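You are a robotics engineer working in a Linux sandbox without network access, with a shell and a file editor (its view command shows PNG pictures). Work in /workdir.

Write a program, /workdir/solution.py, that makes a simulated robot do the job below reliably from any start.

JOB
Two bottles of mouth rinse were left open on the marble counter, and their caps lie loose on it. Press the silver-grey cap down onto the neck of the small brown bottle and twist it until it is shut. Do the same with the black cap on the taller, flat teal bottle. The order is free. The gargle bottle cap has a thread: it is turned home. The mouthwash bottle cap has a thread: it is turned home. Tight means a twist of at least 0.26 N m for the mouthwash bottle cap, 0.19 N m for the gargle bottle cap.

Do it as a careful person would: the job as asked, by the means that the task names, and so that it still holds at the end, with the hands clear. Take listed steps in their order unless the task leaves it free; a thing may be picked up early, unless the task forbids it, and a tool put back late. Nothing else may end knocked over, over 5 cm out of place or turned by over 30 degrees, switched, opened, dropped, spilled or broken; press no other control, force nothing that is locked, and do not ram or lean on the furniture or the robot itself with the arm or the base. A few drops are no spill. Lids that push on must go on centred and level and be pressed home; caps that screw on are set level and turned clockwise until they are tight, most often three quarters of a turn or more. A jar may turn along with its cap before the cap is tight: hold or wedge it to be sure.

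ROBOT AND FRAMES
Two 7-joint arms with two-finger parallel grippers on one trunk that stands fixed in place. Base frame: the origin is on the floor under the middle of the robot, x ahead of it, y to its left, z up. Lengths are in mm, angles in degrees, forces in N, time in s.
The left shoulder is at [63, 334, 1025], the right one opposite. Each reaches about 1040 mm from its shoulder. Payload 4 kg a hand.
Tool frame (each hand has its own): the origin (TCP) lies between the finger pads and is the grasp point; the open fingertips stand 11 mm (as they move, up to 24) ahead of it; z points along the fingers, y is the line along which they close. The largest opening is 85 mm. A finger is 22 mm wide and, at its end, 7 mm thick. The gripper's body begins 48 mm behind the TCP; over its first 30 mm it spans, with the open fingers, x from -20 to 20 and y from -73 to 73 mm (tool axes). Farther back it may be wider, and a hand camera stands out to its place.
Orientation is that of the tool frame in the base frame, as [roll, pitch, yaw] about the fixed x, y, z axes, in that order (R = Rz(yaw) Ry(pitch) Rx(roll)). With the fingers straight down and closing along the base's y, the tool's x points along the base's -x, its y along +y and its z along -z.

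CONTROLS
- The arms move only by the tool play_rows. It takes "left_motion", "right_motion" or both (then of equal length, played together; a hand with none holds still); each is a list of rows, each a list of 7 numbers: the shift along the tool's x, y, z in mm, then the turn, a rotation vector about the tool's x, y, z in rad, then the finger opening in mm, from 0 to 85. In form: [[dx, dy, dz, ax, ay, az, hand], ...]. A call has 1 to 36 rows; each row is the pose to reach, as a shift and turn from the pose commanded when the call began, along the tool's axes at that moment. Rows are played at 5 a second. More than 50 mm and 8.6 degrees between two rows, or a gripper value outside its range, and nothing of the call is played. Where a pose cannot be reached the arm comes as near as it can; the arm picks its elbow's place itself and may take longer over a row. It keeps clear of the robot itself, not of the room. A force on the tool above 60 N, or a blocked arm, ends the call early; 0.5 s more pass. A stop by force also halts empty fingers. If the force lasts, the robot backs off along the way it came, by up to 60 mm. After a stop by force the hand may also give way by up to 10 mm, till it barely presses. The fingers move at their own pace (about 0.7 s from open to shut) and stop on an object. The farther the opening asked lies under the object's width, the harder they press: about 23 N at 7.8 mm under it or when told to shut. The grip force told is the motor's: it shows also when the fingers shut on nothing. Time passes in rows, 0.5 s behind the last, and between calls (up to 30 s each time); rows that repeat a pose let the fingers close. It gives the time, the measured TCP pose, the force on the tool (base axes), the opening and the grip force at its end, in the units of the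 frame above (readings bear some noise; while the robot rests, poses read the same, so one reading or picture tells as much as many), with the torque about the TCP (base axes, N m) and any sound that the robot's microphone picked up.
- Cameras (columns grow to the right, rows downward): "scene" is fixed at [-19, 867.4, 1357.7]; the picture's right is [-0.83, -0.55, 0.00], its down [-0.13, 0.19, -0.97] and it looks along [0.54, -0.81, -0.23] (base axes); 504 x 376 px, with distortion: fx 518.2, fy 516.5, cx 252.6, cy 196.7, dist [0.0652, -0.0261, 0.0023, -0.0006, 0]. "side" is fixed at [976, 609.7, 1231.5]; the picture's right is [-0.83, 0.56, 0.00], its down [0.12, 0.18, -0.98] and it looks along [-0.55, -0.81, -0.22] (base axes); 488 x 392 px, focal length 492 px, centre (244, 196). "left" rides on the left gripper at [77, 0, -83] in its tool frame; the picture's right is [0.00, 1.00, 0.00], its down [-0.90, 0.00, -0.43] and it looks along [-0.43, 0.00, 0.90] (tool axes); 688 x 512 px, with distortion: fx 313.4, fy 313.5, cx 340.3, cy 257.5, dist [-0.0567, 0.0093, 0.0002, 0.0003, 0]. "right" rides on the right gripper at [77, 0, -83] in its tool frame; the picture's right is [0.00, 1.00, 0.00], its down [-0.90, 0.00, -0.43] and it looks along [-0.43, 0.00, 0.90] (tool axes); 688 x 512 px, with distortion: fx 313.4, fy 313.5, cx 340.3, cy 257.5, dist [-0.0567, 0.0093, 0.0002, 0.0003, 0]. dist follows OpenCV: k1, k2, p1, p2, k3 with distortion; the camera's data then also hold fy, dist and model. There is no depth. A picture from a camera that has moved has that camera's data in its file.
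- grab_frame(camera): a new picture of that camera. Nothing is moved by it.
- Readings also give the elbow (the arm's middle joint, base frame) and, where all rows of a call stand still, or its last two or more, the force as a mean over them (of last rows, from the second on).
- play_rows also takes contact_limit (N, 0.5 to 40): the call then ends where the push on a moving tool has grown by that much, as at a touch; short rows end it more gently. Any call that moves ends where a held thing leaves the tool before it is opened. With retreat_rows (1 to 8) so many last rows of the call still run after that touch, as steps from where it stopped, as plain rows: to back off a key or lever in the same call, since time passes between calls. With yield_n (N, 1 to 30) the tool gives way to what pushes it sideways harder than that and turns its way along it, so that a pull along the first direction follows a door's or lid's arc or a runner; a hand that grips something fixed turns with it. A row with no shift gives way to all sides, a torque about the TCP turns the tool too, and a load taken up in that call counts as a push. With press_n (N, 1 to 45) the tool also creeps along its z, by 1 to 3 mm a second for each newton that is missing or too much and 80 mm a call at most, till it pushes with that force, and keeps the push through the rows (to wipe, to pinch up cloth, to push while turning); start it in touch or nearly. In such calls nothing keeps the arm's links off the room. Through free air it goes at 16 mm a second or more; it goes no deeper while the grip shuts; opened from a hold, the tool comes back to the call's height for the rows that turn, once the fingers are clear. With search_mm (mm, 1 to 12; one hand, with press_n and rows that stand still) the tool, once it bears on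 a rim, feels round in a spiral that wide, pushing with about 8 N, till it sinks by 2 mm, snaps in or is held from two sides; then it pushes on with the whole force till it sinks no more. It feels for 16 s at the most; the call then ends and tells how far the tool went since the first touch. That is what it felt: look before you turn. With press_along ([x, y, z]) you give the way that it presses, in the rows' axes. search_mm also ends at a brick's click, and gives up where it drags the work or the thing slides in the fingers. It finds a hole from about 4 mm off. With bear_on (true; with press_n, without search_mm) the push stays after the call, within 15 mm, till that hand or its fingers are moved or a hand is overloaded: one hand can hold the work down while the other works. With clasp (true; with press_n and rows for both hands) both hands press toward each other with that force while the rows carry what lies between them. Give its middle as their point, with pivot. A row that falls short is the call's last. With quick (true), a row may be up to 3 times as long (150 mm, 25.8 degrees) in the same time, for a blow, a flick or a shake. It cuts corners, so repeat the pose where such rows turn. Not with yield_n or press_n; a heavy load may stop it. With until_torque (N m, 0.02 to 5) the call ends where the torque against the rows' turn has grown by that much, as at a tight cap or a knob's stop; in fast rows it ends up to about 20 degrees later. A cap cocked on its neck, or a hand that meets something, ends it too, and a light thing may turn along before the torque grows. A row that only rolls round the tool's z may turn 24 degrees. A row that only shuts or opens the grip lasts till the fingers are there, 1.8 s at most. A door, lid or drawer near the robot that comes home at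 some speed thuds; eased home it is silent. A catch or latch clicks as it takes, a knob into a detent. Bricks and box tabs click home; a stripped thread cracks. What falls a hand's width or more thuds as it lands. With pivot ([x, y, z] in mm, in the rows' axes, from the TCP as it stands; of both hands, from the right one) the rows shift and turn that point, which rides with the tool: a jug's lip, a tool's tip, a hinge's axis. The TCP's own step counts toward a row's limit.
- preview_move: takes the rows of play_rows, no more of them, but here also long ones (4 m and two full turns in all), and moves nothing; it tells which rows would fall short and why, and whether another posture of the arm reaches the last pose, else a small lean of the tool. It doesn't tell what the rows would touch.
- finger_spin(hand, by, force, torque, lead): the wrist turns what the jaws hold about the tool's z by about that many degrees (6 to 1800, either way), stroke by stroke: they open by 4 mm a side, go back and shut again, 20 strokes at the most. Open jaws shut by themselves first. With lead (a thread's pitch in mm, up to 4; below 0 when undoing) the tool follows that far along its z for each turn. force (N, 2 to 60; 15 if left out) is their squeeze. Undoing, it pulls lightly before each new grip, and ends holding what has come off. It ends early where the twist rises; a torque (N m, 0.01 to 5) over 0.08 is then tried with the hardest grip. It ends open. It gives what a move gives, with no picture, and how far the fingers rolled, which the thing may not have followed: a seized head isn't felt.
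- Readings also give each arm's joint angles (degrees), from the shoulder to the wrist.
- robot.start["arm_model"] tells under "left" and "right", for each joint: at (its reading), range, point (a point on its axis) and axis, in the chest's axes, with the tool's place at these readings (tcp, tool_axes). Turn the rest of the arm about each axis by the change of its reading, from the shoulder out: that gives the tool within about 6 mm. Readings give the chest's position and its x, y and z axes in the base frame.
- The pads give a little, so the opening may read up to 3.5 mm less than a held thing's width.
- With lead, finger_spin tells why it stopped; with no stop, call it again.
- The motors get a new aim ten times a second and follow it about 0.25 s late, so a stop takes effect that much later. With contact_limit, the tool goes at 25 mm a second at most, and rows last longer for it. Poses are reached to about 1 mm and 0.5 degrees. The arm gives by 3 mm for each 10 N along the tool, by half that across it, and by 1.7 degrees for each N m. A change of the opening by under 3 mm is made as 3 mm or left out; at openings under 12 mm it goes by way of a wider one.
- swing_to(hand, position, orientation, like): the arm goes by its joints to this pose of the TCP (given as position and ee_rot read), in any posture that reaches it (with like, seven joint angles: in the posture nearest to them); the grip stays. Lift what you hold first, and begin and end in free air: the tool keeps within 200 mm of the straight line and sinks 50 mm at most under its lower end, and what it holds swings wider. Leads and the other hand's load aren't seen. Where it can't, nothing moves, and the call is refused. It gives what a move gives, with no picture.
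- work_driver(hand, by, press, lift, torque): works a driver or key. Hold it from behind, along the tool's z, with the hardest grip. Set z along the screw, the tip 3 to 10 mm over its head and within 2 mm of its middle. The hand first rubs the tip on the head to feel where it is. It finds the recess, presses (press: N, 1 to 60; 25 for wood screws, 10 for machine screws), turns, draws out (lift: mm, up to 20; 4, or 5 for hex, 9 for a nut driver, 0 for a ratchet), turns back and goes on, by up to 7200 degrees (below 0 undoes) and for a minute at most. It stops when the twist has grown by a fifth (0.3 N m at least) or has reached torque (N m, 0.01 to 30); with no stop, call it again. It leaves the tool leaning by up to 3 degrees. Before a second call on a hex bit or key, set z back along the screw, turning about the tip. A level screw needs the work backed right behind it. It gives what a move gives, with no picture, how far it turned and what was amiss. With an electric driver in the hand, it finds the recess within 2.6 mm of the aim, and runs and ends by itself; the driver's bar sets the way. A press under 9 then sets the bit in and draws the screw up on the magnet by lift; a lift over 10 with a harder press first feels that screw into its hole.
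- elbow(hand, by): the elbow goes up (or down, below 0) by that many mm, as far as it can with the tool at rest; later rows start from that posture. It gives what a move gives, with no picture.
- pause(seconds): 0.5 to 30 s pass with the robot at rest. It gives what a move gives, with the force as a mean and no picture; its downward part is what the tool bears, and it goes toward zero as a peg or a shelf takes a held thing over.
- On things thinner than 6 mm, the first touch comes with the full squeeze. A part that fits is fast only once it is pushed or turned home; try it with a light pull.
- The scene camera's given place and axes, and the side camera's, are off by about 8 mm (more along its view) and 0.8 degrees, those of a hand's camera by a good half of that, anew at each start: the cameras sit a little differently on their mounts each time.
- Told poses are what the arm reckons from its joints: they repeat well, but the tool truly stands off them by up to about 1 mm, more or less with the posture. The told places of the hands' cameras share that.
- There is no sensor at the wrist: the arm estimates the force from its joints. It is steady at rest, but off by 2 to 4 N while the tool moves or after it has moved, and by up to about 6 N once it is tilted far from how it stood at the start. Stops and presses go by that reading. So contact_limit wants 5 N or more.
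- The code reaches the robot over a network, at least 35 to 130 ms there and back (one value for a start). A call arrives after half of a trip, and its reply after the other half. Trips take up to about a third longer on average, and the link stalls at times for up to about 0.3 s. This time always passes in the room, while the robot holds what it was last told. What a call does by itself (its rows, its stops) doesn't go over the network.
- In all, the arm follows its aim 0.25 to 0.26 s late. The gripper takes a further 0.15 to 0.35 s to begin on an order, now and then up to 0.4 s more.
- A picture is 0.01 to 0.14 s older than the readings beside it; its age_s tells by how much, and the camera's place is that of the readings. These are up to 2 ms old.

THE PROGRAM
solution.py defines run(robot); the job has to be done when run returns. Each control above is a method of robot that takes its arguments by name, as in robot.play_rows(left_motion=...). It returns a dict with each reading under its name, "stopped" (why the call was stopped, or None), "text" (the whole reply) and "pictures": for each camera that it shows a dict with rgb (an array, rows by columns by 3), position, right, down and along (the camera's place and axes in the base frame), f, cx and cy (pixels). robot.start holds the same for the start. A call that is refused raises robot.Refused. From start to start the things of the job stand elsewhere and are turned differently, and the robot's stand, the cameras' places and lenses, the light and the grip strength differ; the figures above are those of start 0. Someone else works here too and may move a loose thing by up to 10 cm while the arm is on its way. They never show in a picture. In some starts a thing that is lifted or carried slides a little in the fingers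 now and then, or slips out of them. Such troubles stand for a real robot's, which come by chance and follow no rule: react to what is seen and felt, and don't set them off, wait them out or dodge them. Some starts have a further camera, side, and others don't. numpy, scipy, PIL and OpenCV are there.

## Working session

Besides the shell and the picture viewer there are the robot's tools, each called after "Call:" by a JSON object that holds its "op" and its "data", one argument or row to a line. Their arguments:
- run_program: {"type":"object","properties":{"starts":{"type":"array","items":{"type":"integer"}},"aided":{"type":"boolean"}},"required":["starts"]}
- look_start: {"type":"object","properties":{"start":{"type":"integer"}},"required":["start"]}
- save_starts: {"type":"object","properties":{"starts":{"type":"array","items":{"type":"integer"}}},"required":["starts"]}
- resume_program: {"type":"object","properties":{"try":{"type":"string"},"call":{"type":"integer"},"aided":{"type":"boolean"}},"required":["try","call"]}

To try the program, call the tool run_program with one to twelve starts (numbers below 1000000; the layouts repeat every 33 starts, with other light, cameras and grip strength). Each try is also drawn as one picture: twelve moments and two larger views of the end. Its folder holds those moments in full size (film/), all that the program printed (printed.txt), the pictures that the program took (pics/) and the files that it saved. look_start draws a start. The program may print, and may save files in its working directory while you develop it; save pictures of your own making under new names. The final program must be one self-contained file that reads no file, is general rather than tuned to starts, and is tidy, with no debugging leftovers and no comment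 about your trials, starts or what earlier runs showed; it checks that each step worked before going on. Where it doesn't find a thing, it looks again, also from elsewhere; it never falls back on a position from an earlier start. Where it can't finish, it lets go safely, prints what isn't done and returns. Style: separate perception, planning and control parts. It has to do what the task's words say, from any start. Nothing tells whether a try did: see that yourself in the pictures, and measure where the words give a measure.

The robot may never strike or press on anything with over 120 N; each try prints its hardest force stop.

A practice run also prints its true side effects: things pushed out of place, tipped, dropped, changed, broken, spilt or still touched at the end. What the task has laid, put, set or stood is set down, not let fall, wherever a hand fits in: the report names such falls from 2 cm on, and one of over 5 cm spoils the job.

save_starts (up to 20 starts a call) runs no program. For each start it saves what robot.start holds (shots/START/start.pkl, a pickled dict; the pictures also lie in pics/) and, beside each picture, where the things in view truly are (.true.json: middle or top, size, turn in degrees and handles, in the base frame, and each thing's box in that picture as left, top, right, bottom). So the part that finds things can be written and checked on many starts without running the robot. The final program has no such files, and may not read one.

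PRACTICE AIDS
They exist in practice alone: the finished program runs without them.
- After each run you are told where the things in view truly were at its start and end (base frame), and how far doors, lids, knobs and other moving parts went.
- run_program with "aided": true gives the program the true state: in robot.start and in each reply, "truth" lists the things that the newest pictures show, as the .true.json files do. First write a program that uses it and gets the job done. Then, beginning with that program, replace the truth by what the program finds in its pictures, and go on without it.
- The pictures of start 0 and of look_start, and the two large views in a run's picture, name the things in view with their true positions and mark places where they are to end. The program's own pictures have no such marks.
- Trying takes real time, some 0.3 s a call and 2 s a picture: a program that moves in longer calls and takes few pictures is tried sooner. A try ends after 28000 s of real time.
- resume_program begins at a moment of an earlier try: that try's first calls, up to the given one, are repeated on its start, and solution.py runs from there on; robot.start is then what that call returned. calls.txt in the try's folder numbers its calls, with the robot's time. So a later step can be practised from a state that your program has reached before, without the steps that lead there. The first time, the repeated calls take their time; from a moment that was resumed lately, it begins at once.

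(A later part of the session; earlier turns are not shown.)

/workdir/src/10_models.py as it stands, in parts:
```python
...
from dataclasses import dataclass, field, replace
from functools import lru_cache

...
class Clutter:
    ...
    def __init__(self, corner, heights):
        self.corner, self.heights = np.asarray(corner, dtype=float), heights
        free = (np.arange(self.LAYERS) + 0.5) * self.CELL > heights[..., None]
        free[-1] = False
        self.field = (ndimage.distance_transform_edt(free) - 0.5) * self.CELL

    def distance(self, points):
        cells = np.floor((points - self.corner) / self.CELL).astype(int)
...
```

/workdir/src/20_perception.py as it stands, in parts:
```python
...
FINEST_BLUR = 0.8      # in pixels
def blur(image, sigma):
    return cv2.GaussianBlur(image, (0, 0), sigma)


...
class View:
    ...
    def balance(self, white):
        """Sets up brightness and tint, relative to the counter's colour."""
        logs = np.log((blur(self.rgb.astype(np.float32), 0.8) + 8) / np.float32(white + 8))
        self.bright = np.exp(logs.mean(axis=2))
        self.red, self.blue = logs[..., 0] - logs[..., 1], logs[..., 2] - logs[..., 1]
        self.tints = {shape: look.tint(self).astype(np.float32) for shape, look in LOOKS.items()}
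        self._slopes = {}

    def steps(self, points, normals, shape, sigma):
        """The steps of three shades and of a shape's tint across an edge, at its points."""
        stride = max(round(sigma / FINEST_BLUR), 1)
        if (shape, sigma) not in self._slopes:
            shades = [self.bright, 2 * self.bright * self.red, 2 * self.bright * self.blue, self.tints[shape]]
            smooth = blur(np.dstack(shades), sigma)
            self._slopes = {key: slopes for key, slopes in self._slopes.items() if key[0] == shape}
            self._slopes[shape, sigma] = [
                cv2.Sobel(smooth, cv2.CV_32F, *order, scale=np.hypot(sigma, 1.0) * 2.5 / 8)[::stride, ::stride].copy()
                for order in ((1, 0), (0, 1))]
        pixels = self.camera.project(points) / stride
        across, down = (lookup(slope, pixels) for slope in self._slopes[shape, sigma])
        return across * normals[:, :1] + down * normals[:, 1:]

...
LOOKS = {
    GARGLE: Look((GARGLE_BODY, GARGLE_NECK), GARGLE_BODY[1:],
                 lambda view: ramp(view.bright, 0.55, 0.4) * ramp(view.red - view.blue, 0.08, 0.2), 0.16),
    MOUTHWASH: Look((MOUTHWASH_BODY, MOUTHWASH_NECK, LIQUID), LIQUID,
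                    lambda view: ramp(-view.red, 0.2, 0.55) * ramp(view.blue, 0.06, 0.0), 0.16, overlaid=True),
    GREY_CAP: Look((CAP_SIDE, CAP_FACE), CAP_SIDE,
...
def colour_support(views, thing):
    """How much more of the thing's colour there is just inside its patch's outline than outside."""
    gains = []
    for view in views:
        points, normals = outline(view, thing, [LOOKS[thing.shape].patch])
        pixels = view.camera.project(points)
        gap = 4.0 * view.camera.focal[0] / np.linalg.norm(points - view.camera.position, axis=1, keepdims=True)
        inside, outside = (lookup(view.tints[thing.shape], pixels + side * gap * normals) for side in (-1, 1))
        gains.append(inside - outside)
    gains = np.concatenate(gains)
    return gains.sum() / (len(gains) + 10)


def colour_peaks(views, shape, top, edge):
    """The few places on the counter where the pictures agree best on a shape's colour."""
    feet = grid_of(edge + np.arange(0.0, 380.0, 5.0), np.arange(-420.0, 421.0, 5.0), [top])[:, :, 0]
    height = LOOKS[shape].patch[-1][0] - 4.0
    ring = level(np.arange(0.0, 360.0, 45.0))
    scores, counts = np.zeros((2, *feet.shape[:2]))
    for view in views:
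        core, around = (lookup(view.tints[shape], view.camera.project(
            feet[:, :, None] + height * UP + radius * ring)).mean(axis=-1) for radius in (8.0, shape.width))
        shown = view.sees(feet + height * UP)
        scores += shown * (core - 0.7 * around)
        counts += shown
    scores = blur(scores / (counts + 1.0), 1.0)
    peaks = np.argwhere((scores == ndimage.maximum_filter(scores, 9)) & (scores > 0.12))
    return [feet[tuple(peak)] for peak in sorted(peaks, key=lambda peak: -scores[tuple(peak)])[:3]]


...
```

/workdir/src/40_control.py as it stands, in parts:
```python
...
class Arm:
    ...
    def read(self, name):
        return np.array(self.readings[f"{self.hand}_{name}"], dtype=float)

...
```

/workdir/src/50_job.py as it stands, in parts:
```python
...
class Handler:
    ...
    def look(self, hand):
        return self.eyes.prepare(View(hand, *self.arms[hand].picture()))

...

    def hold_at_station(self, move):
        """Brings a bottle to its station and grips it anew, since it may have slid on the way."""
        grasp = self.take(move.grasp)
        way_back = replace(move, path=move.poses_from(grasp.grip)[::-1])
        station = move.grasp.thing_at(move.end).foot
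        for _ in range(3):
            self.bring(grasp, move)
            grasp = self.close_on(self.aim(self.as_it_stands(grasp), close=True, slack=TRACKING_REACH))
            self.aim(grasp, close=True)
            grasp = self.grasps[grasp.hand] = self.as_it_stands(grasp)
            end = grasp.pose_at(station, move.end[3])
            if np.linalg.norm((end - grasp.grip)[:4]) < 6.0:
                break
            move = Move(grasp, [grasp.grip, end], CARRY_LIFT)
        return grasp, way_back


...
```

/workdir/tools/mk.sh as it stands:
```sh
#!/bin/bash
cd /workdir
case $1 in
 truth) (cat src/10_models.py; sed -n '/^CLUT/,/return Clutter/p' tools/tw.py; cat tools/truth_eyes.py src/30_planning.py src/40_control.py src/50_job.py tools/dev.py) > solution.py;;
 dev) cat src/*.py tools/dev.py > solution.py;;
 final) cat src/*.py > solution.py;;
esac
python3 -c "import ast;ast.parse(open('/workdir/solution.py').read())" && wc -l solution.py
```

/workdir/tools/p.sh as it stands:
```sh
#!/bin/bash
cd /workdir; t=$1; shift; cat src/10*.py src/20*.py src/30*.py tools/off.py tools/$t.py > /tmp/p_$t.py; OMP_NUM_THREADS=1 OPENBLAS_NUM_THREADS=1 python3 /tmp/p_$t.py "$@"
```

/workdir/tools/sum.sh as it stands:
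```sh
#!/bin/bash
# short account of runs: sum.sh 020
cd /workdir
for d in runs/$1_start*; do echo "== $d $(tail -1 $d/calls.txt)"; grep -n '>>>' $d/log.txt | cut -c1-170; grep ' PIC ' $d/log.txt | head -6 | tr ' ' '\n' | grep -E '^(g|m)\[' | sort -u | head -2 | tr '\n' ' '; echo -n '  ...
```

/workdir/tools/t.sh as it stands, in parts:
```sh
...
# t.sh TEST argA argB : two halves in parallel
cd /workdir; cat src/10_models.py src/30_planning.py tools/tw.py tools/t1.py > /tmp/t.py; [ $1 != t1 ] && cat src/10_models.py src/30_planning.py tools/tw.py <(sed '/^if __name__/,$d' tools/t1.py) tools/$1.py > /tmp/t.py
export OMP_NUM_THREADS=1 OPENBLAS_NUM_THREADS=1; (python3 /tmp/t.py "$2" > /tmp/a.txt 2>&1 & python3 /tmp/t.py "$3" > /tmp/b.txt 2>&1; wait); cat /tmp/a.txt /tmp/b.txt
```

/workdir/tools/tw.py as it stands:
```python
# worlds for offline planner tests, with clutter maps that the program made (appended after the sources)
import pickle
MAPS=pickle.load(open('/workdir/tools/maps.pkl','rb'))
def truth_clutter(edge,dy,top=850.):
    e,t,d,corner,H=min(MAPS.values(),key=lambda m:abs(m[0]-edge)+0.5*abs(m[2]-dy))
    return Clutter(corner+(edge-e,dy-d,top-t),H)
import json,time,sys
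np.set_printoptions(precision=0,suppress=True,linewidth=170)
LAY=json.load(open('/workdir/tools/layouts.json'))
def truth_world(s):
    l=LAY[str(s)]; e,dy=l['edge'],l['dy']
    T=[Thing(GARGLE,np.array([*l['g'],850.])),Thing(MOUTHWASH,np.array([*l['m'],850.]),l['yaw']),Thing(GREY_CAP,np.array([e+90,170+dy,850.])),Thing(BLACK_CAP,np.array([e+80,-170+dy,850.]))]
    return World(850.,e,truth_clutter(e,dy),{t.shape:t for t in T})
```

```bash
cd /workdir; python3 - <<'E'
def sub(path, a, b):
    s=open(path).read(); assert s.count(a)==1,(path,a,s.count(a)); open(path,'w').write(s.replace(a,b))
P='src/10_models.py'
sub(P,'from functools import lru_cache','from functools import cached_property, lru_cache')
sub(P,'''heights
        free = (np.arange(self.LAYERS) + 0.5) * self.CELL > heights[..., None]
        free[-1] = False
        self.field = (ndimage.distance_transform_edt(free) - 0.5) * self.CELL
''','''heights

    @cached_property
    def field(self):
        free = (np.arange(self.LAYERS) + 0.5) * self.CELL > self.heights[..., None]
        free[-1] = False
        return (ndimage.distance_transform_edt(free).astype(np.float32) - 0.5) * self.CELL
''')
P='src/20_perception.py'
sub(P,'''        self.tints = {shape: look.tint(self).astype(np.float32) for shape, look in LOOKS.items()}
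        self._slopes = {}
''','''        self._shape, self._tint, self._slopes = None, None, {}

    def tint(self, shape):
        """How much each pixel has of a shape's colour. What is derived is kept for one shape at a time."""
        if shape != self._shape:
            self._shape, self._tint, self._slopes = shape, LOOKS[shape].tint(self).astype(np.float32), {}
        return self._tint
''')
sub(P,'''        stride = max(round(sigma / FINEST_BLUR), 1)
        if (shape, sigma) not in self._slopes:
            shades = [self.bright, 2 * self.bright * self.red, 2 * self.bright * self.blue, self.tints[shape]]
            smooth = blur(np.dstack(shades), sigma)
            self._slopes = {key: slopes for key, slopes in self._slopes.items() if key[0] == shape}
            self._slopes[shape, sigma] = [
''','''        tint, stride = self.tint(shape), round(sigma / FINEST_BLUR)
        if sigma not in self._slopes:
            shades = [self.bright, 2 * self.bright * self.red, 2 * self.bright * self.blue, tint]
            smooth = blur(np.dstack(shades), sigma)
            self._slopes[sigma] = [
''')
sub(P,'for slope in self._slopes[shape, sigma])','for slope in self._slopes[sigma])')
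sub(P,'view.tints[thing.shape]','view.tint(thing.shape)')
sub(P,'view.tints[shape]','view.tint(shape)')
E
sed -i 's/v\.tints\[\([A-Za-z]*\)\]/v.tint(\1)/' tools/k*.py
tools/p.sh k22 024_start43; cat tools/k18.py; ls runs/*/tracks.pkl
```

```text
import 95 MB 0.8s
loaded 119 MB 0.8s
views 121 MB 0.9s
set_up 211 MB 5.9s
survey 273 MB 15.9s
plan 273 MB 17.1s
survey2 277 MB 26.8s
NAMES={s.name:s for s in LOOKS}
rows=[r for f in sorted(glob.glob('/workdir/runs/*/tracks.pkl')) for r in pickle.load(open(f,'rb'))]
half=int(sys.argv[1]); rng=np.random.default_rng(1); res={}; t0=time.time()
for run,e,cal,name,foot,yaw,capped,close in rows[half::2]:
    E=Eyes(); E.mounts,E.whites=cal; v=E.prepare(mkview(e)); th=Thing(NAMES[name],foot,yaw,capped)
    if v.sees(solid(th,LOOKS[th.shape].patch)).mean()<0.5: continue
    for off in (1.5,5,12):
        st=replace(th,foot=th.foot+off*level(rng.uniform(0,360))+(0,0,rng.uniform(-1,1)),yaw=th.yaw+rng.uniform(-4,4))
        r=E.track(v,st,close); err=99 if r is None else np.linalg.norm((r.foot-th.foot)[:2])
        res.setdefault((name,close,off),[]).append(err)
        if err>(2.5 if close else 5): print(run,e['n'],e['tag'][-12:],name,capped,close,off,f'{err:.1f}')
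for k in sorted(res): a=np.array(res[k]); print(k,len(a),f'med {np.median(a):.1f} max {a.max():.1f} bad {(a>5).sum()}')
print(time.time()-t0)
runs/011_start1/tracks.pkl
runs/012_start0/tracks.pkl
runs/012_start3/tracks.pkl
runs/012_start4/tracks.pkl
runs/012_start5/tracks.pkl
runs/012_start6/tracks.pkl
runs/012_start7/tracks.pkl
runs/012_start8/tracks.pkl
runs/012_start9/tracks.pkl
runs/013_start0/tracks.pkl
runs/013_start8/tracks.pkl
runs/020_start0/tracks.pkl
runs/020_start4/tracks.pkl
runs/020_start8/tracks.pkl
```

```bash
cd /workdir; (tools/p.sh k18 0 > /tmp/a.txt 2>&1 &  sleep 1; tools/p.sh k21 024_start34 024_start49 024_start43 024_start45 > /tmp/b.txt 2>&1; wait); tail -45 /tmp/a.txt; cat /tmp/b.txt
```

```text
012_start6 27 ift/take/aim gargle bottle False False 5 5.0
012_start7 186 ift/take/aim mouthwash bottle False True 1.5 2.6
012_start7 186 ift/take/aim mouthwash bottle False True 5 2.6
012_start7 186 ift/take/aim mouthwash bottle False True 12 2.6
012_start8 66 ift/take/aim gargle bottle False False 5 7.6
013_start0 842 ift/take/aim mouthwash bottle True False 1.5 6.4
013_start0 842 ift/take/aim mouthwash bottle True False 12 6.0
020_start0 127 ion/take/aim gargle bottle False False 5 6.3
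020_start0 127 ion/take/aim gargle bottle False False 12 10.6
020_start0 535 ion/take/aim gargle bottle False False 5 10.0
020_start0 535 ion/take/aim gargle bottle False False 12 9.3
('gargle bottle', False, 1.5) 50 med 0.9 max 4.4 bad 0
('gargle bottle', False, 5) 50 med 1.0 max 10.0 bad 4
('gargle bottle', False, 12) 50 med 0.9 max 10.6 bad 2
('gargle bottle', True, 1.5) 28 med 0.7 max 1.5 bad 0
('gargle bottle', True, 5) 28 med 0.6 max 1.5 bad 0
('gargle bottle', True, 12) 28 med 0.7 max 1.5 bad 0
('gargle bottle cap', False, 1.5) 20 med 0.5 max 1.3 bad 0
('gargle bottle cap', False, 5) 20 med 0.5 max 1.2 bad 0
('gargle bottle cap', False, 12) 20 med 0.5 max 1.4 bad 0
('gargle bottle cap', True, 1.5) 12 med 0.7 max 1.5 bad 0
('gargle bottle cap', True, 5) 12 med 0.6 max 1.5 bad 0
('gargle bottle cap', True, 12) 12 med 0.8 max 1.7 bad 0
('mouthwash bottle', False, 1.5) 39 med 1.3 max 6.4 bad 1
('mouthwash bottle', False, 5) 39 med 1.4 max 3.7 bad 0
('mouthwash bottle', False, 12) 39 med 1.3 max 6.0 bad 1
('mouthwash bottle', True, 1.5) 30 med 0.6 max 2.6 bad 0
('mouthwash bottle', True, 5) 30 med 0.6 max 2.6 bad 0
('mouthwash bottle', True, 12) 30 med 0.6 max 2.6 bad 0
('mouthwash bottle cap', False, 1.5) 21 med 0.6 max 1.7 bad 0
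('mouthwash bottle cap', False, 5) 21 med 0.6 max 1.7 bad 0
('mouthwash bottle cap', False, 12) 21 med 0.6 max 1.7 bad 0
('mouthwash bottle cap', True, 1.5) 9 med 0.7 max 1.4 bad 0
('mouthwash bottle cap', True, 5) 9 med 0.8 max 1.4 bad 0
('mouthwash bottle cap', True, 12) 9 med 0.6 max 1.6 bad 0
492.161878824234
024_start34 | 0 | 17s | g 0.6 0 ok c 1.0 | m 0.2 1 ok c 0.2
024_start34 | 1 | 12s | g 0.3 0 ok c 1.0 | m 0.1 2 ok c 0.5
024_start34 | 2 | 12s | g 0.9 0 ok c 1.0 | m 0.3 1 ok c 0.6
024_start34 | 3 | 10s | g 0.8 0 ok - | m 0.1 1 ok c 0.2
024_start34 | 4 | 9s | g 0.9 0 ok - | m 0.3 1 ok c 0.5
024_start34 | 5 | 9s | g 0.8 0 ok - | m 1.3 1 ok -
024_start49 | 0 | 14s | g 0.8 0 ok c 0.5 | m 0.5 0 ok c 1.0
024_start49 | 1 | 9s | g 0.8 0 ok c 0.2 | m 0.6 -0 ok c 1.0
024_start49 | 2 | 9s | g 0.3 0 ok c 0.9 | m 0.4 -0 ok c 0.8
024_start49 | 3 | 8s | g 0.1 0 ok c 0.6 | m 1.3 -0 ok -
024_start49 | 4 | 8s | g 0.5 0 ok c 0.6 | m 1.5 -1 ok -
024_start49 | 5 | 9s | g 1.3 0 ok - | m 1.5 -0 ok -
024_start49 | 6 | 9s | g 1.3 0 ok - | m 1.4 -1 ok -
024_start43 | 0 | 14s | g 1.8 0 ok c 1.6 | m 1.1 -0 ok c 1.6
024_start43 | 1 | 9s | g 1.4 0 ok - | m 1.0 0 ok c 1.8
024_start43 | 2 | 9s | g 1.5 0 ok - | m 1.2 2 ok -
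024_start45 | 0 | 21s | g 1.1 -0 ok c 1.2 | m 1.0 1 ok c 2.1
024_start45 | 1 | 15s | g 1.3 -0 ok - | m 0.9 1 ok c 2.1
024_start45 | 2 | 16s | g 1.1 -0 ok - | m 2.1 2 ok -
```

```bash
cd /workdir; tools/mk.sh dev; (for i in $(seq 1 120); do echo "$(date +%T) $(free -m | awk '/Mem/{print $3}') $(ps -eo rss,cmd | grep robot_link | grep -v grep | awk '{printf "%d ", $1/1024}')"; sleep 30; done > /tmp/mem.txt 2>&1 &) ; echo started
```

```text
1792 solution.py
started
```

Call:
{"op": "run_program", "data": {
  "starts": [36,38,40,42,44,47,51,52,33,35],
  "aided": true
}}

```text
start 36: the program ran to its end; ended at 1035 s after 588 calls; force stops 0; side effects: none; picture: runs/025_start36/film.png
truly, at the start (base frame, mm): gargle bottle middle [787.0, 106.0, 904.0], turned 69.0 degrees; mouthwash bottle middle [773.0, -53.0, 945.0], turned 105.0 degrees; mouthwash bottle cap middle [650.0, -170.0, 860.0], turned 180.0 degrees
truly, at the end (base frame, mm): gargle bottle middle [779.0, 104.0, 904.0], turned 65.0 degrees; mouthwash bottle middle [772.0, -53.0, 945.0], turned 108.0 degrees; developer bottle pump middle [695.0, -415.0, 1044.0], slid to -0.0 (shut 0.0, open 12.0); developer bottle middle [700.0, -415.0, 934.0], turned -90.0 degrees; gargling cup middle [690.0, -575.0, 895.0], turned 180.0 degrees; face towel middle [712.0, 403.0, 853.0], its own corners [[613.0, 506.0, 853.0], [607.0, 309.0, 853.0], [806.0, 302.0, 853.0], [812.0, 500.0, 853.0]], 100% lying open
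truly, parts that move: developer bottle pump slides from 0 (shut) to 12 (open) mm: -0 at the start, -0 to -0 on the way, -0 at the end; roller case button slides from 0 (shut) to 2 (open) mm: -0 at the start, -0 to -0 on the way, -0 at the end; roller case lid turns from 0 (shut) to 100 (open) degrees: -0 at the start, -0 to -0 on the way, -0 at the end; facial steamer switch turns from -7 (shut) to 7 (open) degrees: -7 at the start, -7 to -7 on the way, -7 at the end; wax warmer dial turns from 0 (shut) to 180 (open) degrees: 0 at the start, 0 to 0 on the way, 0 at the end; straightener arm turns from 0 (shut) to 9 (open) degrees: 9 at the start, 9 to 9 on the way, 9 at the end; kettle lid turns from 0 (shut) to 82 (open) degrees: -0 at the start, -0 to -0 on the way, -0 at the end; kettle switch turns from 0 (shut) to 14 (open) degrees: 0 at the start, 0 to 0 on the way, 0 at the end
the gargle bottle cap is tight: it has borne a twist of 0.70 N m
the right arm refused a move: it found no way there; nothing moved; letting go and looking again
the mouthwash bottle isn't where it was; letting go and looking again
the fingers shut to 36 mm, which isn't the mouthwash bottle; letting go and looking again
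the right hand was stopped in row 8 (right hand): the held thing left the tool; the commanded pose is now the measured one; letting go and looking again
the mouthwash bottle cap is tight: it has borne a twist of 0.46 N m

start 38: the program ran to its end; ended at 820 s after 483 calls; force stops 0; side effects: none; picture: runs/025_start38/film.png
truly, at the start (base frame, mm): gargle bottle middle [766.0, 103.0, 904.0], turned 7.0 degrees; mouthwash bottle middle [816.0, -85.0, 945.0], turned 151.0 degrees; developer bottle pump middle [745.0, -415.0, 1044.0], slid to -0.0 (shut 0.0, open 12.0); mouthwash bottle cap middle [700.0, -170.0, 860.0], turned 180.0 degrees
truly, at the end (base frame, mm): gargle bottle middle [764.0, 103.0, 904.0], turned -5.0 degrees; mouthwash bottle middle [815.0, -87.0, 945.0], turned 152.0 degrees; developer bottle pump middle [745.0, -415.0, 1044.0], slid to -0.0 (shut 0.0, open 12.0); developer bottle middle [750.0, -415.0, 934.0], turned -90.0 degrees; gargling cup middle [740.0, -575.0, 895.0], turned -180.0 degrees
truly, parts that move: developer bottle pump slides from 0 (shut) to 12 (open) mm: -0 at the start, -0 to -0 on the way, -0 at the end; roller case button slides from 0 (shut) to 2 (open) mm: -0 at the start, -0 to -0 on the way, -0 at the end; roller case lid turns from 0 (shut) to 100 (open) degrees: -0 at the start, -0 to -0 on the way, -0 at the end; wax warmer dial turns from 0 (shut) to 180 (open) degrees: 0 at the start, 0 to 0 on the way, 0 at the end; towel warmer button slides from 0 (shut) to 2 (open) mm: -0 at the start, -0 to -0 on the way, -0 at the end; straightener arm turns from 0 (shut) to 9 (open) degrees: 9 at the start, 9 to 9 on the way, 9 at the end; straightener heat switch slides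 from 0 (shut) to 20 (open) mm: 0 at the start, 0 to 0 on the way, 0 at the end; facial steamer switch turns from -7 (shut) to 7 (open) degrees: -7 at the start, -7 to -7 on the way, -7 at the end
there is no room to fetch the gargle bottle cap; letting go and looking again
the gargle bottle cap is tight: it has borne a twist of 0.42 N m
the mouthwash bottle cap is tight: it has borne a twist of 0.47 N m

start 40: the program ran to its end; ended at 998 s after 587 calls; force stops 0; side effects: none; picture: runs/025_start40/film.png
truly, at the start (base frame, mm): gargle bottle middle [767.0, 64.0, 904.0], turned -44.0 degrees; mouthwash bottle middle [753.0, -89.0, 945.0], turned 167.0 degrees; mouthwash bottle cap middle [650.0, -220.0, 860.0], turned 180.0 degrees; developer bottle pump middle [694.0, -465.0, 1044.0], slid to -0.0 (shut 0.0, open 12.0)
truly, at the end (base frame, mm): gargle bottle middle [814.0, 111.0, 904.0], turned -25.0 degrees; mouthwash bottle middle [755.0, -89.0, 945.0], turned 167.0 degrees; developer bottle pump middle [694.0, -465.0, 1044.0], slid to -0.0 (shut 0.0, open 12.0); developer bottle middle [700.0, -465.0, 934.0], turned -90.0 degrees; gargling cup middle [690.0, -625.0, 895.0], turned 180.0 degrees
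truly, parts that move: developer bottle pump slides from 0 (shut) to 12 (open) mm: -0 at the start, -0 to -0 on the way, -0 at the end; roller case button slides from 0 (shut) to 2 (open) mm: -0 at the start, -0 to -0 on the way, -0 at the end; roller case lid turns from 0 (shut) to 100 (open) degrees: -0 at the start, -0 to -0 on the way, -0 at the end; wax warmer dial turns from 0 (shut) to 180 (open) degrees: 0 at the start, 0 to 0 on the way, 0 at the end; towel warmer button slides from 0 (shut) to 2 (open) mm: -0 at the start, -0 to -0 on the way, -0 at the end; straightener arm turns from 0 (shut) to 9 (open) degrees: 9 at the start, 9 to 9 on the way, 9 at the end; facial steamer switch turns from -7 (shut) to 7 (open) degrees: -7 at the start, -7 to -7 on the way, -7 at the end; kettle lid turns from 0 (shut) to 82 (open) degrees: -0 at the start, -0 to -0 on the way, -0 at the end
the gargle bottle isn't where it was; letting go and looking again
the left hand was stopped in row 5 (left hand): the held thing left the tool; the commanded pose is now the measured one; letting go and looking again
the mouthwash bottle cap is tight: it has borne a twist of 0.46 N m
the gargle bottle cap is tight: it has borne a twist of 0.70 N m
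the gargle bottle isn't where it was; letting go and looking again
the gargle bottle isn't where it was; letting go and looking again

start 42: the program ran to its end; ended at 494 s after 283 calls; force stops 0; side effects: none; picture: runs/025_start42/film.png
truly, at the start (base frame, mm): gargle bottle middle [782.0, 71.0, 904.0], turned -98.0 degrees; mouthwash bottle middle [748.0, -107.0, 945.0], turned 131.0 degrees; mouthwash bottle cap middle [650.0, -170.0, 860.0], turned 180.0 degrees; developer bottle pump middle [695.0, -415.0, 1044.0], slid to -0.0 (shut 0.0, open 12.0); gargle bottle cap middle [660.0, 170.0, 860.0], turned 180.0 degrees; heated roller middle [750.0, 225.0, 881.0], turned 180.0 degrees; developer bottle middle [700.0, -415.0, 934.0], turned -90.0 degrees
truly, at the end (base frame, mm): gargle bottle middle [782.0, 72.0, 904.0], turned -97.0 degrees; mouthwash bottle middle [749.0, -108.0, 945.0], turned 132.0 degrees; developer bottle pump middle [695.0, -415.0, 1044.0], slid to -0.0 (shut 0.0, open 12.0); developer bottle middle [700.0, -415.0, 934.0], turned -90.0 degrees; gargling cup middle [690.0, -575.0, 895.0], turned 180.0 degrees; face towel middle [712.0, 403.0, 853.0], its own corners [[613.0, 506.0, 853.0], [607.0, 309.0, 853.0], [806.0, 302.0, 853.0], [812.0, 500.0, 853.0]], 100% lying open
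truly, parts that move: developer bottle pump slides from 0 (shut) to 12 (open) mm: -0 at the start, -0 to -0 on the way, -0 at the end; roller case button slides from 0 (shut) to 2 (open) mm: -0 at the start, -0 to -0 on the way, -0 at the end; roller case lid turns from 0 (shut) to 100 (open) degrees: -0 at the start, -0 to -0 on the way, -0 at the end; facial steamer switch turns from -7 (shut) to 7 (open) degrees: -7 at the start, -7 to -7 on the way, -7 at the end; wax warmer dial turns from 0 (shut) to 180 (open) degrees: 0 at the start, 0 to 0 on the way, 0 at the end; straightener arm turns from 0 (shut) to 9 (open) degrees: 9 at the start, 9 to 9 on the way, 9 at the end; straightener heat switch slides from 0 (shut) to 20 (open) mm: 0 at the start, 0 to 0 on the way, 0 at the end; kettle lid turns from 0 (shut) to 82 (open) degrees: -0 at the start, -0 to -0 on the way, -0 at the end
the gargle bottle cap is tight: it has borne a twist of 0.70 N m
the mouthwash bottle cap is tight: it has borne a twist of 0.52 N m

start 44: the program ran to its end; ended at 491 s after 281 calls; force stops 0; side effects: none; picture: runs/025_start44/film.png
truly, at the start (base frame, mm): gargle bottle middle [700.0, 90.0, 904.0], turned 180.0 degrees; mouthwash bottle middle [713.0, -43.0, 945.0], turned 156.0 degrees; gargle bottle cap middle [610.0, 170.0, 860.0], turned 180.0 degrees; mouthwash bottle cap middle [600.0, -170.0, 860.0], turned 180.0 degrees; heated roller middle [700.0, 225.0, 881.0], turned 180.0 degrees; developer bottle pump middle [645.0, -415.0, 1044.0], slid to -0.0 (shut 0.0, open 12.0); face towel middle [662.0, 403.0, 853.0], its own corners [[563.0, 506.0, 853.0], [557.0, 309.0, 853.0], [756.0, 303.0, 853.0], [762.0, 500.0, 853.0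]], 100% lying open
truly, at the end (base frame, mm): gargle bottle middle [700.0, 90.0, 904.0], turned -179.0 degrees; mouthwash bottle middle [714.0, -43.0, 945.0], turned 164.0 degrees; developer bottle pump middle [645.0, -415.0, 1044.0], slid to -0.0 (shut 0.0, open 12.0); developer bottle middle [650.0, -415.0, 934.0], turned -90.0 degrees; gargling cup middle [640.0, -575.0, 895.0], turned 180.0 degrees; face towel middle [662.0, 403.0, 853.0], its own corners [[563.0, 506.0, 853.0], [557.0, 309.0, 853.0], [756.0, 303.0, 853.0], [762.0, 500.0, 853.0]], 100% lying open
truly, parts that move: developer bottle pump slides from 0 (shut) to 12 (open) mm: -0 at the start, -0 to -0 on the way, -0 at the end; towel warmer button slides from 0 (shut) to 2 (open) mm: -0 at the start, -0 to -0 on the way, -0 at the end; roller case button slides from 0 (shut) to 2 (open) mm: -0 at the start, -0 to -0 on the way, -0 at the end; roller case lid turns from 0 (shut) to 100 (open) degrees: -0 at the start, -0 to -0 on the way, -0 at the end; facial steamer switch turns from -7 (shut) to 7 (open) degrees: -7 at the start, -7 to -7 on the way, -7 at the end; wax warmer dial turns from 0 (shut) to 180 (open) degrees: 0 at the start, 0 to 0 on the way, 0 at the end; straightener arm turns from 0 (shut) to 9 (open) degrees: 9 at the start, 9 to 9 on the way, 9 at the end; straightener heat switch slides from 0 (shut) to 20 (open) mm: 0 at the start, 0 to 0 on the way, 0 at the end
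the gargle bottle cap is tight: it has borne a twist of 0.41 N m
the mouthwash bottle cap is tight: it has borne a twist of 0.47 N m

start 47: the program ran to its end; ended at 860 s after 460 calls; force stops 0; side effects: none; picture: runs/025_start47/film.png
truly, at the start (base frame, mm): gargle bottle middle [815.0, 71.0, 904.0], turned -70.0 degrees; mouthwash bottle middle [786.0, -118.0, 945.0], turned 67.0 degrees
truly, at the end (base frame, mm): gargle bottle middle [812.0, 70.0, 904.0], turned -76.0 degrees; mouthwash bottle middle [787.0, -118.0, 945.0], turned 66.0 degrees; developer bottle pump middle [745.0, -415.0, 1044.0], slid to -0.0 (shut 0.0, open 12.0); developer bottle middle [750.0, -415.0, 934.0], turned -90.0 degrees; gargling cup middle [740.0, -575.0, 895.0], turned -180.0 degrees
truly, parts that move: developer bottle pump slides from 0 (shut) to 12 (open) mm: -0 at the start, -0 to -0 on the way, -0 at the end; roller case button slides from 0 (shut) to 2 (open) mm: -0 at the start, -0 to -0 on the way, -0 at the end; roller case lid turns from 0 (shut) to 100 (open) degrees: -0 at the start, -0 to -0 on the way, -0 at the end; wax warmer dial turns from 0 (shut) to 180 (open) degrees: 0 at the start, 0 to 0 on the way, 0 at the end; straightener arm turns from 0 (shut) to 9 (open) degrees: 9 at the start, 9 to 9 on the way, 9 at the end; facial steamer switch turns from -7 (shut) to 7 (open) degrees: -7 at the start, -7 to -7 on the way, -7 at the end; kettle lid turns from 0 (shut) to 82 (open) degrees: -0 at the start, -0 to -0 on the way, -0 at the end; straightener heat switch slides from 0 (shut) to 20 (open) mm: 0 at the start, 0 to 0 on the way, 0 at the end
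the gargle bottle cap is tight: it has borne a twist of 0.41 N m
the mouthwash bottle cap is tight: it has borne a twist of 0.46 N m

start 51: the program ran to its end; ended at 710 s after 392 calls; force stops 0; side effects: none; picture: runs/025_start51/film.png
truly, at the start (base frame, mm): gargle bottle middle [766.0, 66.0, 904.0], turned -73.0 degrees; mouthwash bottle middle [762.0, -38.0, 945.0], turned 120.0 degrees; mouthwash bottle cap middle [650.0, -170.0, 860.0], turned 180.0 degrees; gargle bottle cap middle [660.0, 170.0, 860.0], turned 180.0 degrees
truly, at the end (base frame, mm): gargle bottle middle [768.0, 66.0, 904.0], turned -79.0 degrees; mouthwash bottle middle [763.0, -38.0, 945.0], turned 121.0 degrees; developer bottle pump middle [695.0, -415.0, 1044.0], slid to -0.0 (shut 0.0, open 12.0); developer bottle middle [700.0, -415.0, 934.0], turned -90.0 degrees; gargling cup middle [690.0, -575.0, 895.0], turned 180.0 degrees; face towel middle [712.0, 403.0, 853.0], its own corners [[613.0, 506.0, 853.0], [607.0, 309.0, 853.0], [806.0, 302.0, 853.0], [812.0, 500.0, 853.0]], 100% lying open
truly, parts that move: developer bottle pump slides from 0 (shut) to 12 (open) mm: -0 at the start, -0 to -0 on the way, -0 at the end; roller case button slides from 0 (shut) to 2 (open) mm: -0 at the start, -0 to -0 on the way, -0 at the end; roller case lid turns from 0 (shut) to 100 (open) degrees: -0 at the start, -0 to -0 on the way, -0 at the end; facial steamer switch turns from -7 (shut) to 7 (open) degrees: -7 at the start, -7 to -7 on the way, -7 at the end; wax warmer dial turns from 0 (shut) to 180 (open) degrees: 0 at the start, 0 to 0 on the way, 0 at the end; straightener arm turns from 0 (shut) to 9 (open) degrees: 9 at the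 start, 9 to 9 on the way, 9 at the end; straightener heat switch slides from 0 (shut) to 20 (open) mm: 0 at the start, 0 to 0 on the way, 0 at the end; kettle lid turns from 0 (shut) to 82 (open) degrees: -0 at the start, -0 to -0 on the way, -0 at the end
the gargle bottle cap is tight: it has borne a twist of 0.87 N m
the mouthwash bottle cap is tight: it has borne a twist of 0.48 N m

start 52: the program ran to its end; ended at 622 s after 351 calls; force stops 0; side effects: none; picture: runs/025_start52/film.png
truly, at the start (base frame, mm): gargle bottle middle [799.0, 125.0, 904.0], turned 123.0 degrees; mouthwash bottle middle [814.0, -49.0, 945.0], turned -174.0 degrees; mouthwash bottle cap middle [700.0, -170.0, 860.0], turned 180.0 degrees; gargle bottle cap middle [710.0, 170.0, 860.0], turned 180.0 degrees; developer bottle pump middle [745.0, -415.0, 1044.0], slid to -0.0 (shut 0.0, open 12.0)
truly, at the end (base frame, mm): gargle bottle middle [803.0, 127.0, 904.0], turned 122.0 degrees; mouthwash bottle middle [814.0, -49.0, 945.0], turned -175.0 degrees; developer bottle pump middle [745.0, -415.0, 1044.0], slid to -0.0 (shut 0.0, open 12.0); developer bottle middle [750.0, -415.0, 934.0], turned -90.0 degrees; gargling cup middle [740.0, -575.0, 895.0], turned 180.0 degrees
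truly, parts that move: developer bottle pump slides from 0 (shut) to 12 (open) mm: -0 at the start, -0 to -0 on the way, -0 at the end; roller case button slides from 0 (shut) to 2 (open) mm: -0 at the start, -0 to -0 on the way, -0 at the end; roller case lid turns from 0 (shut) to 100 (open) degrees: -0 at the start, -0 to -0 on the way, -0 at the end; wax warmer dial turns from 0 (shut) to 180 (open) degrees: 0 at the start, 0 to 0 on the way, 0 at the end; straightener arm turns from 0 (shut) to 9 (open) degrees: 9 at the start, 9 to 9 on the way, 9 at the end; facial steamer switch turns from -7 (shut) to 7 (open) degrees: -7 at the start, -7 to -7 on the way, -7 at the end; kettle lid turns from 0 (shut) to 82 (open) degrees: -0 at the start, -0 to -0 on the way, -0 at the end; straightener heat switch slides from 0 (shut) to 20 (open) mm: 0 at the start, 0 to 0 on the way, 0 at the end
the gargle bottle cap is tight: it has borne a twist of 0.42 N m
the mouthwash bottle cap is tight: it has borne a twist of 0.46 N m

start 33: the program ran to its end; ended at 856 s after 446 calls; force stops 0; side effects: none; picture: runs/025_start33/film.png
truly, at the start (base frame, mm): gargle bottle middle [781.0, 68.0, 904.0], turned 112.0 degrees; mouthwash bottle middle [781.0, -56.0, 945.0], turned -97.0 degrees
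truly, at the end (base frame, mm): gargle bottle middle [783.0, 69.0, 904.0], turned 113.0 degrees; mouthwash bottle middle [789.0, -47.0, 945.0], turned -108.0 degrees; developer bottle pump middle [745.0, -415.0, 1044.0], slid to -0.0 (shut 0.0, open 12.0); developer bottle middle [750.0, -415.0, 934.0], turned -90.0 degrees; gargling cup middle [740.0, -575.0, 895.0], turned 180.0 degrees
truly, parts that move: developer bottle pump slides from 0 (shut) to 12 (open) mm: -0 at the start, -0 to -0 on the way, -0 at the end; roller case button slides from 0 (shut) to 2 (open) mm: -0 at the start, -0 to -0 on the way, -0 at the end; roller case lid turns from 0 (shut) to 100 (open) degrees: -0 at the start, -0 to -0 on the way, -0 at the end; wax warmer dial turns from 0 (shut) to 180 (open) degrees: 0 at the start, 0 to 0 on the way, 0 at the end; straightener arm turns from 0 (shut) to 9 (open) degrees: 9 at the start, 9 to 9 on the way, 9 at the end; facial steamer switch turns from -7 (shut) to 7 (open) degrees: -7 at the start, -7 to -7 on the way, -7 at the end; kettle lid turns from 0 (shut) to 82 (open) degrees: -0 at the start, -0 to -0 on the way, -0 at the end; straightener heat switch slides from 0 (shut) to 20 (open) mm: 0 at the start, 0 to 0 on the way, 0 at the end
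the gargle bottle cap is tight: it has borne a twist of 0.47 N m
the mouthwash bottle cap is tight: it has borne a twist of 0.46 N m

start 35: the program ran to its end; ended at 496 s after 283 calls; force stops 0; side effects: none; picture: runs/025_start35/film.png
truly, at the start (base frame, mm): gargle bottle middle [722.0, 122.0, 904.0], turned -131.0 degrees; mouthwash bottle middle [679.0, -38.0, 945.0], turned -47.0 degrees; gargle bottle cap middle [610.0, 170.0, 860.0], turned 180.0 degrees; mouthwash bottle cap middle [600.0, -170.0, 860.0], turned 180.0 degrees; heated roller middle [700.0, 225.0, 881.0], turned -180.0 degrees; developer bottle pump middle [645.0, -415.0, 1044.0], slid to -0.0 (shut 0.0, open 12.0); face towel middle [662.0, 403.0, 853.0], its own corners [[563.0, 507.0, 853.0], [557.0, 309.0, 853.0], [756.0, 303.0, 853.0], [762.0, 500.0, 853.0]], 100% lying open
truly, at the end (base frame, mm): gargle bottle middle [723.0, 121.0, 904.0], turned -131.0 degrees; mouthwash bottle middle [680.0, -39.0, 945.0], turned -47.0 degrees; developer bottle pump middle [645.0, -415.0, 1044.0], slid to -0.0 (shut 0.0, open 12.0); developer bottle middle [650.0, -415.0, 934.0], turned -90.0 degrees; gargling cup middle [640.0, -575.0, 895.0], turned -180.0 degrees; face towel middle [662.0, 403.0, 853.0], its own corners [[563.0, 507.0, 853.0], [557.0, 309.0, 853.0], [756.0, 303.0, 853.0], [762.0, 500.0, 853.0]], 100% lying open; towel warmer button middle [725.0, 620.0, 910.0], slid to -0.0 (shut 0.0, open 2.0)
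truly, parts that move: developer bottle pump slides from 0 (shut) to 12 (open) mm: -0 at the start, -0 to -0 on the way, -0 at the end; towel warmer button slides from 0 (shut) to 2 (open) mm: -0 at the start, -0 to -0 on the way, -0 at the end; roller case button slides from 0 (shut) to 2 (open) mm: -0 at the start, -0 to -0 on the way, -0 at the end; roller case lid turns from 0 (shut) to 100 (open) degrees: -0 at the start, -0 to -0 on the way, -0 at the end; facial steamer switch turns from -7 (shut) to 7 (open) degrees: -7 at the start, -7 to -7 on the way, -7 at the end; wax warmer dial turns from 0 (shut) to 180 (open) degrees: 0 at the start, 0 to 0 on the way, 0 at the end; straightener arm turns from 0 (shut) to 9 (open) degrees: 9 at the start, 9 to 9 on the way, 9 at the end; kettle lid turns from 0 (shut) to 82 (open) degrees: -0 at the start, -0 to -0 on the way, -0 at the end
the gargle bottle cap is tight: it has borne a twist of 0.41 N m
the mouthwash bottle cap is tight: it has borne a twist of 0.46 N m
```

```bash
cd /workdir; awk 'NR%6==1' /tmp/mem.txt | head -12; tools/sum.sh 025 | grep -v tight | cut -c1-200
```

```text
22:59:29 338 
23:02:30 832 4 3 114 4 3 111 4 3 111 4 3 109 4 3 99 4 3 99 4 3 99 4 3 99 
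23:05:30 2001 4 3 218 4 3 217 4 3 267 4 3 194 4 3 219 4 3 161 4 3 219 4 3 219 4 3 219 4 3 218 
23:08:30 1977 4 3 218 4 3 217 4 3 267 4 3 194 4 3 220 4 3 175 4 3 176 4 3 219 4 3 219 4 3 218 
23:11:31 1999 4 3 218 4 3 217 4 3 275 4 3 194 4 3 220 4 3 184 4 3 176 4 3 219 4 3 219 4 3 218 
23:14:31 2008 4 3 233 4 3 217 4 3 275 4 3 212 4 3 220 4 3 153 4 3 176 4 3 219 4 3 219 4 3 218 
23:17:32 2146 4 3 233 4 3 232 4 3 275 4 3 212 4 3 233 4 3 192 4 3 211 4 3 232 4 3 232 4 3 232 
23:20:32 2115 4 3 233 4 3 232 4 3 276 4 3 212 4 3 233 4 3 192 4 3 211 4 3 232 4 3 222 4 3 232 
23:23:33 1970 4 3 233 4 3 232 4 3 150 4 3 212 4 3 233 4 3 192 4 3 211 4 3 232 4 3 222 4 3 232 
23:26:33 1542 4 3 233 4 3 233 4 3 165 4 3 233 4 3 207 4 3 232 4 3 234 
23:29:34 1526 4 3 233 4 3 233 4 3 190 4 3 233 4 3 207 4 3 232 4 3 234 
23:32:34 1381 4 3 233 4 3 190 4 3 233 4 3 207 4 3 232 4 3 234 
== runs/025_start33 446 856.4 s swing_to
g[781,68,904]y112t0 m[781,-56,945]y-97t0  -> gC[783,69,968]y-55t0 g[783,69,904]y113t0 mC[789,-47,1050]y37t0 m[789,-47,945]y-108t0 
== runs/025_start35 283 496.2 s swing_to
g[722,122,904]y-131t0 m[679,-38,945]y-47t0  -> gC[723,121,968]y-62t0 g[723,121,904]y-131t0 mC[680,-39,1050]y-36t0 m[680,-39,945]y-47t0 
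== runs/025_start36 587 1034.7 s swing_to
139:>>> the right arm refused a move: it found no way there; nothing moved; letting go and looking again
166:>>> the mouthwash bottle isn't where it was; letting go and looking again
273:>>> the fingers shut to 36 mm, which isn't the mouthwash bottle; letting go and looking again
348:>>> the right hand was stopped in row 8 (right hand): the held thing left the tool; the commanded pose is now the measured one; letting go and looking again
g[787,106,904]y69t0 m[773,-53,945]y105t0  -> gC[779,104,968]y-75t0 g[779,104,904]y65t0 mC[772,-53,1050]y0t0 m[772,-53,945]y108t0 
== runs/025_start38 483 819.5 s swing_to
70:>>> there is no room to fetch the gargle bottle cap; letting go and looking again
g[766,103,904]y7t0 m[816,-85,945]y151t0  -> gC[764,103,968]y-25t0 g[764,103,904]y-5t0 mC[815,-87,1050]y-63t0 m[815,-87,945]y152t0 
== runs/025_start40 587 998.1 s swing_to
38:>>> the gargle bottle isn't where it was; letting go and looking again
113:>>> the left hand was stopped in row 5 (left hand): the held thing left the tool; the commanded pose is now the measured one; letting go and looking again
423:>>> the gargle bottle isn't where it was; letting go and looking again
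470:>>> the gargle bottle isn't where it was; letting go and looking again
g[767,64,904]y-44t0 m[753,-89,945]y167t0  -> gC[814,111,968]y-15t0 g[814,111,904]y-25t0 mC[755,-89,1050]y-11t0 m[755,-89,945]y167t0 
== runs/025_start42 283 494.2 s swing_to
g[782,71,904]y-98t0 m[748,-107,945]y131t0  -> gC[782,72,968]y-64t0 g[782,72,904]y-97t0 mC[749,-108,1050]y-52t0 m[749,-108,945]y132t0 
== runs/025_start44 281 490.7 s swing_to
g[700,90,904]y180t0 m[713,-43,945]y156t0  -> gC[700,90,968]y-92t0 g[700,90,904]y-179t0 mC[714,-43,1051]y1t0 m[714,-43,945]y164t0 
== runs/025_start47 460 859.8 s swing_to
g[815,71,904]y-70t0 m[786,-118,945]y67t0  -> gC[812,70,968]y-31t0 g[812,70,904]y-76t0 mC[787,-118,1050]y32t0 m[787,-118,945]y66t0 
== runs/025_start51 392 710.2 s swing_to
g[766,66,904]y-73t0 m[762,-38,945]y120t0  -> gC[768,66,968]y-94t0 g[768,66,904]y-79t0 mC[763,-38,1050]y-78t0 m[763,-38,945]y121t0 
== runs/025_start52 351 621.6 s swing_to
g[799,125,904]y123t0 m[814,-49,945]y-174t0  -> gC[803,127,969]y-154t0 g[803,127,904]y122t0 mC[814,-49,1050]y-32t0 m[814,-49,945]y-175t0 
```

```bash
cd /workdir; c() { sed -n "$2p" runs/025_start$1/log.txt | sed -E 's/ F \[[^]]*\] Mz [-0-9. ]* oy [-0-9.]*//; s/hold_at_station/H/' | cut -c1-${3:-200}; }; echo A; c 36 136,139; echo B; c 36 160,166; echo C; c 36 256,273;  echo D; c 36 338,350 260
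```

```text
A
142 232s withdraw r  p [ 698.5   87.8 1139.4] w 85.1 j [ 56  34  15  91 -62 -34  42] 
143 235s withdraw r  p [ 619.5 -269.7 1168.8] w 85.1 j [  5   5  10 129  32 -38 -24] 
144 withdraw/swing swing_to EXC it found no way there; nothing moved
>>> the right arm refused a move: it found no way there; nothing moved; letting go and looking again
B
170 289s H/take/approach/set_fingers l  p [ 620.3  270.1 1170. ] w 85.1 j [ -3   6   1 128  33 -38 -24] 
171 292s H/take/approach l  p [ 763.9  -37.  1139.8] w 85.1 j [  3  46 -12  77  75 -51 -50] 
173 H/take/approach PIC left g[779,104,904]y65t0 m[773,-53,945]y105t0 gC[779,104,968]y-75t0 mC[650,-170,860]y180t0
174 295s H/take/approach l {'contact_limit': 14.0} p [ 763.7  -36.6 1111.1] w 85.1 j [  3  48 -12  78  73 -51 -46] 
176 H/take/aim PIC left g[779,104,904]y65t0 m[773,-53,945]y105t0 gC[779,104,968]y-75t0 mC[650,-170,860]y180t0
    track mouthwash bottle None
>>> the mouthwash bottle isn't where it was; letting go and looking again
C
277 H/take/aim PIC left g[779,104,904]y65t0 m[734,-59,945]y165t0 gC[779,104,968]y-75t0 mC[650,-170,860]y180t0
    track mouthwash bottle moved [-0.4  0.   0. ] -0.4 err [-0.1 -0.6 -0.7] e 0.60 c 0.77
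278 488s H/take l {'contact_limit': 14.0} p [725.4 -57.5 983.4] w 85.1 j [ 43  49   4  99 -33 -50  14] 
280 H/take/aim PIC left g[779,104,904]y65t0 m[734,-59,945]y165t0 gC[779,104,968]y-75t0 mC[650,-170,860]y180t0
    track mouthwash bottle moved [0.3 0.  0. ] -0.7 err [ 0.2 -0.6 -0.7] e 0.59 c 0.65
281 493s H/take/close_on l  p [726.  -57.2 983.6] w 85.1 j [ 42  48   4  99 -32 -50  14] 
282 495s H/take/close_on/grip/set_fingers l  p [725.9 -57.5 983.9] w 41.4 j [ 42  48   4  99 -32 -50  14] 
283 496s H/bring/carry l  p [725.6 -56.7 997.3] w 41.4 j [ 42  47   4  99 -32 -48  15] 
284 499s H/bring/carry l  p [ 609.7  -55.8 1004.4] w 42.2 j [ 56  42   4 113 -49 -62  18] 
285 500s H/bring/carry l  p [ 608.7  -56.6 1004.4] w 42.2 j [ 56  42   3 112 -50 -62  18] 
286 501s H/bring/set_down l {'contact_limit': 10.0} p [ 609.   -55.4 1004.4] w 42.2 j [ 56  42   3 113 -50 -62  17] ["stopped in row 6 (left hand): the force on the tool changed by as much as was aske
287 502s H/bring/set_down/set_fingers l  p [ 608.9  -55.4 1004.5] w 51.4 j [ 56  42   3 113 -50 -62  18] 
288 504s H/bring/set_down l  p [608.8 -56.9 983.3] w 51.4 j [ 56  45   3 113 -49 -64  15] 
290 H/aim PIC left g[779,104,904]y65t0 m[664,-62,945]y-180t0 mC[650,-170,860]y180t0 gC[779,104,968]y-75t0
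    track mouthwash bottle moved [10.8  3.6  1.8] -8.8 err [-35.8   7.6   1.1] e 0.39 c 0.17
291 509s H/close_on l  p [619.6 -52.2 984.7] w 51.4 j [ 49  43   4 117 -31 -63   8] 
292 511s H/close_on/grip/set_fingers l  p [619.2 -52.5 985. ] w 36.3 j [ 49  43   4 117 -31 -63   8] 
>>> the fingers shut to 36 mm, which isn't the mouthwash bottle; letting go and looking again
D
    track mouthwash bottle cap moved [-1.1  0.   0. ] 0.0 err [-1.1 -0.5 -0.9] e 0.59 c 0.86
364 644s fetch/take r {'contact_limit': 14.0} p [ 649.5 -170.7  897.4] w 62.5 j [  7  49 -18  60  14  72 -88] 
366 fetch/take/aim PIC right g[779,104,904]y65t0 m[614,-61,945]y-170t0 mC[650,-170,860]y180t0 gC[779,104,968]y-75t0
    track mouthwash bottle cap moved [0.5 0.5 0. ] 0.0 err [-0.6  0.  -0.9] e 0.58 c 0.86
367 647s fetch/take r {'contact_limit': 14.0} p [ 649.6 -170.1  874.8] w 62.5 j [  8  51 -17  62  14  70 -88] 
369 fetch/take/aim PIC right g[779,104,904]y65t0 m[614,-61,945]y-170t0 mC[650,-170,860]y180t0 gC[779,104,968]y-75t0
    track mouthwash bottle cap moved [0.2 0.  0. ] 0.0 err [-0.4  0.  -0.9] e 0.57 c 0.76
370 649s fetch/take/close_on/grip/set_fingers r  p [ 649.6 -170.   874.9] w 34.0 j [  8  51 -17  62  14  70 -88] 
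371 651s fetch/carry r  p [ 649.2 -170.2  889.7] w 34.0 j [  7  50 -17  61  14  71 -88] 
372 653s fetch/carry r  p [ 644.9 -175.8  953.6] w 0.0 j [  7  46 -17  55  12  80 -86] ['stopped in row 8 (right hand): the held thing left the tool; the commanded pose is now the measured one']
>>> the right hand was stopped in row 8 (right hand): the held thing left the tool; the commanded pose is now the measured one; letting go and looking again
374 656s let_go/withdraw/set_fingers r  p [ 644.9 -175.8  953.6] w 62.9 j [  7  46 -17  55  12  80 -86] 
375 659s let_go/withdraw r  p [ 644.6 -175.8 1069.2] w 62.9 j [ 10  45 -16  35  11 100 -84] 
```

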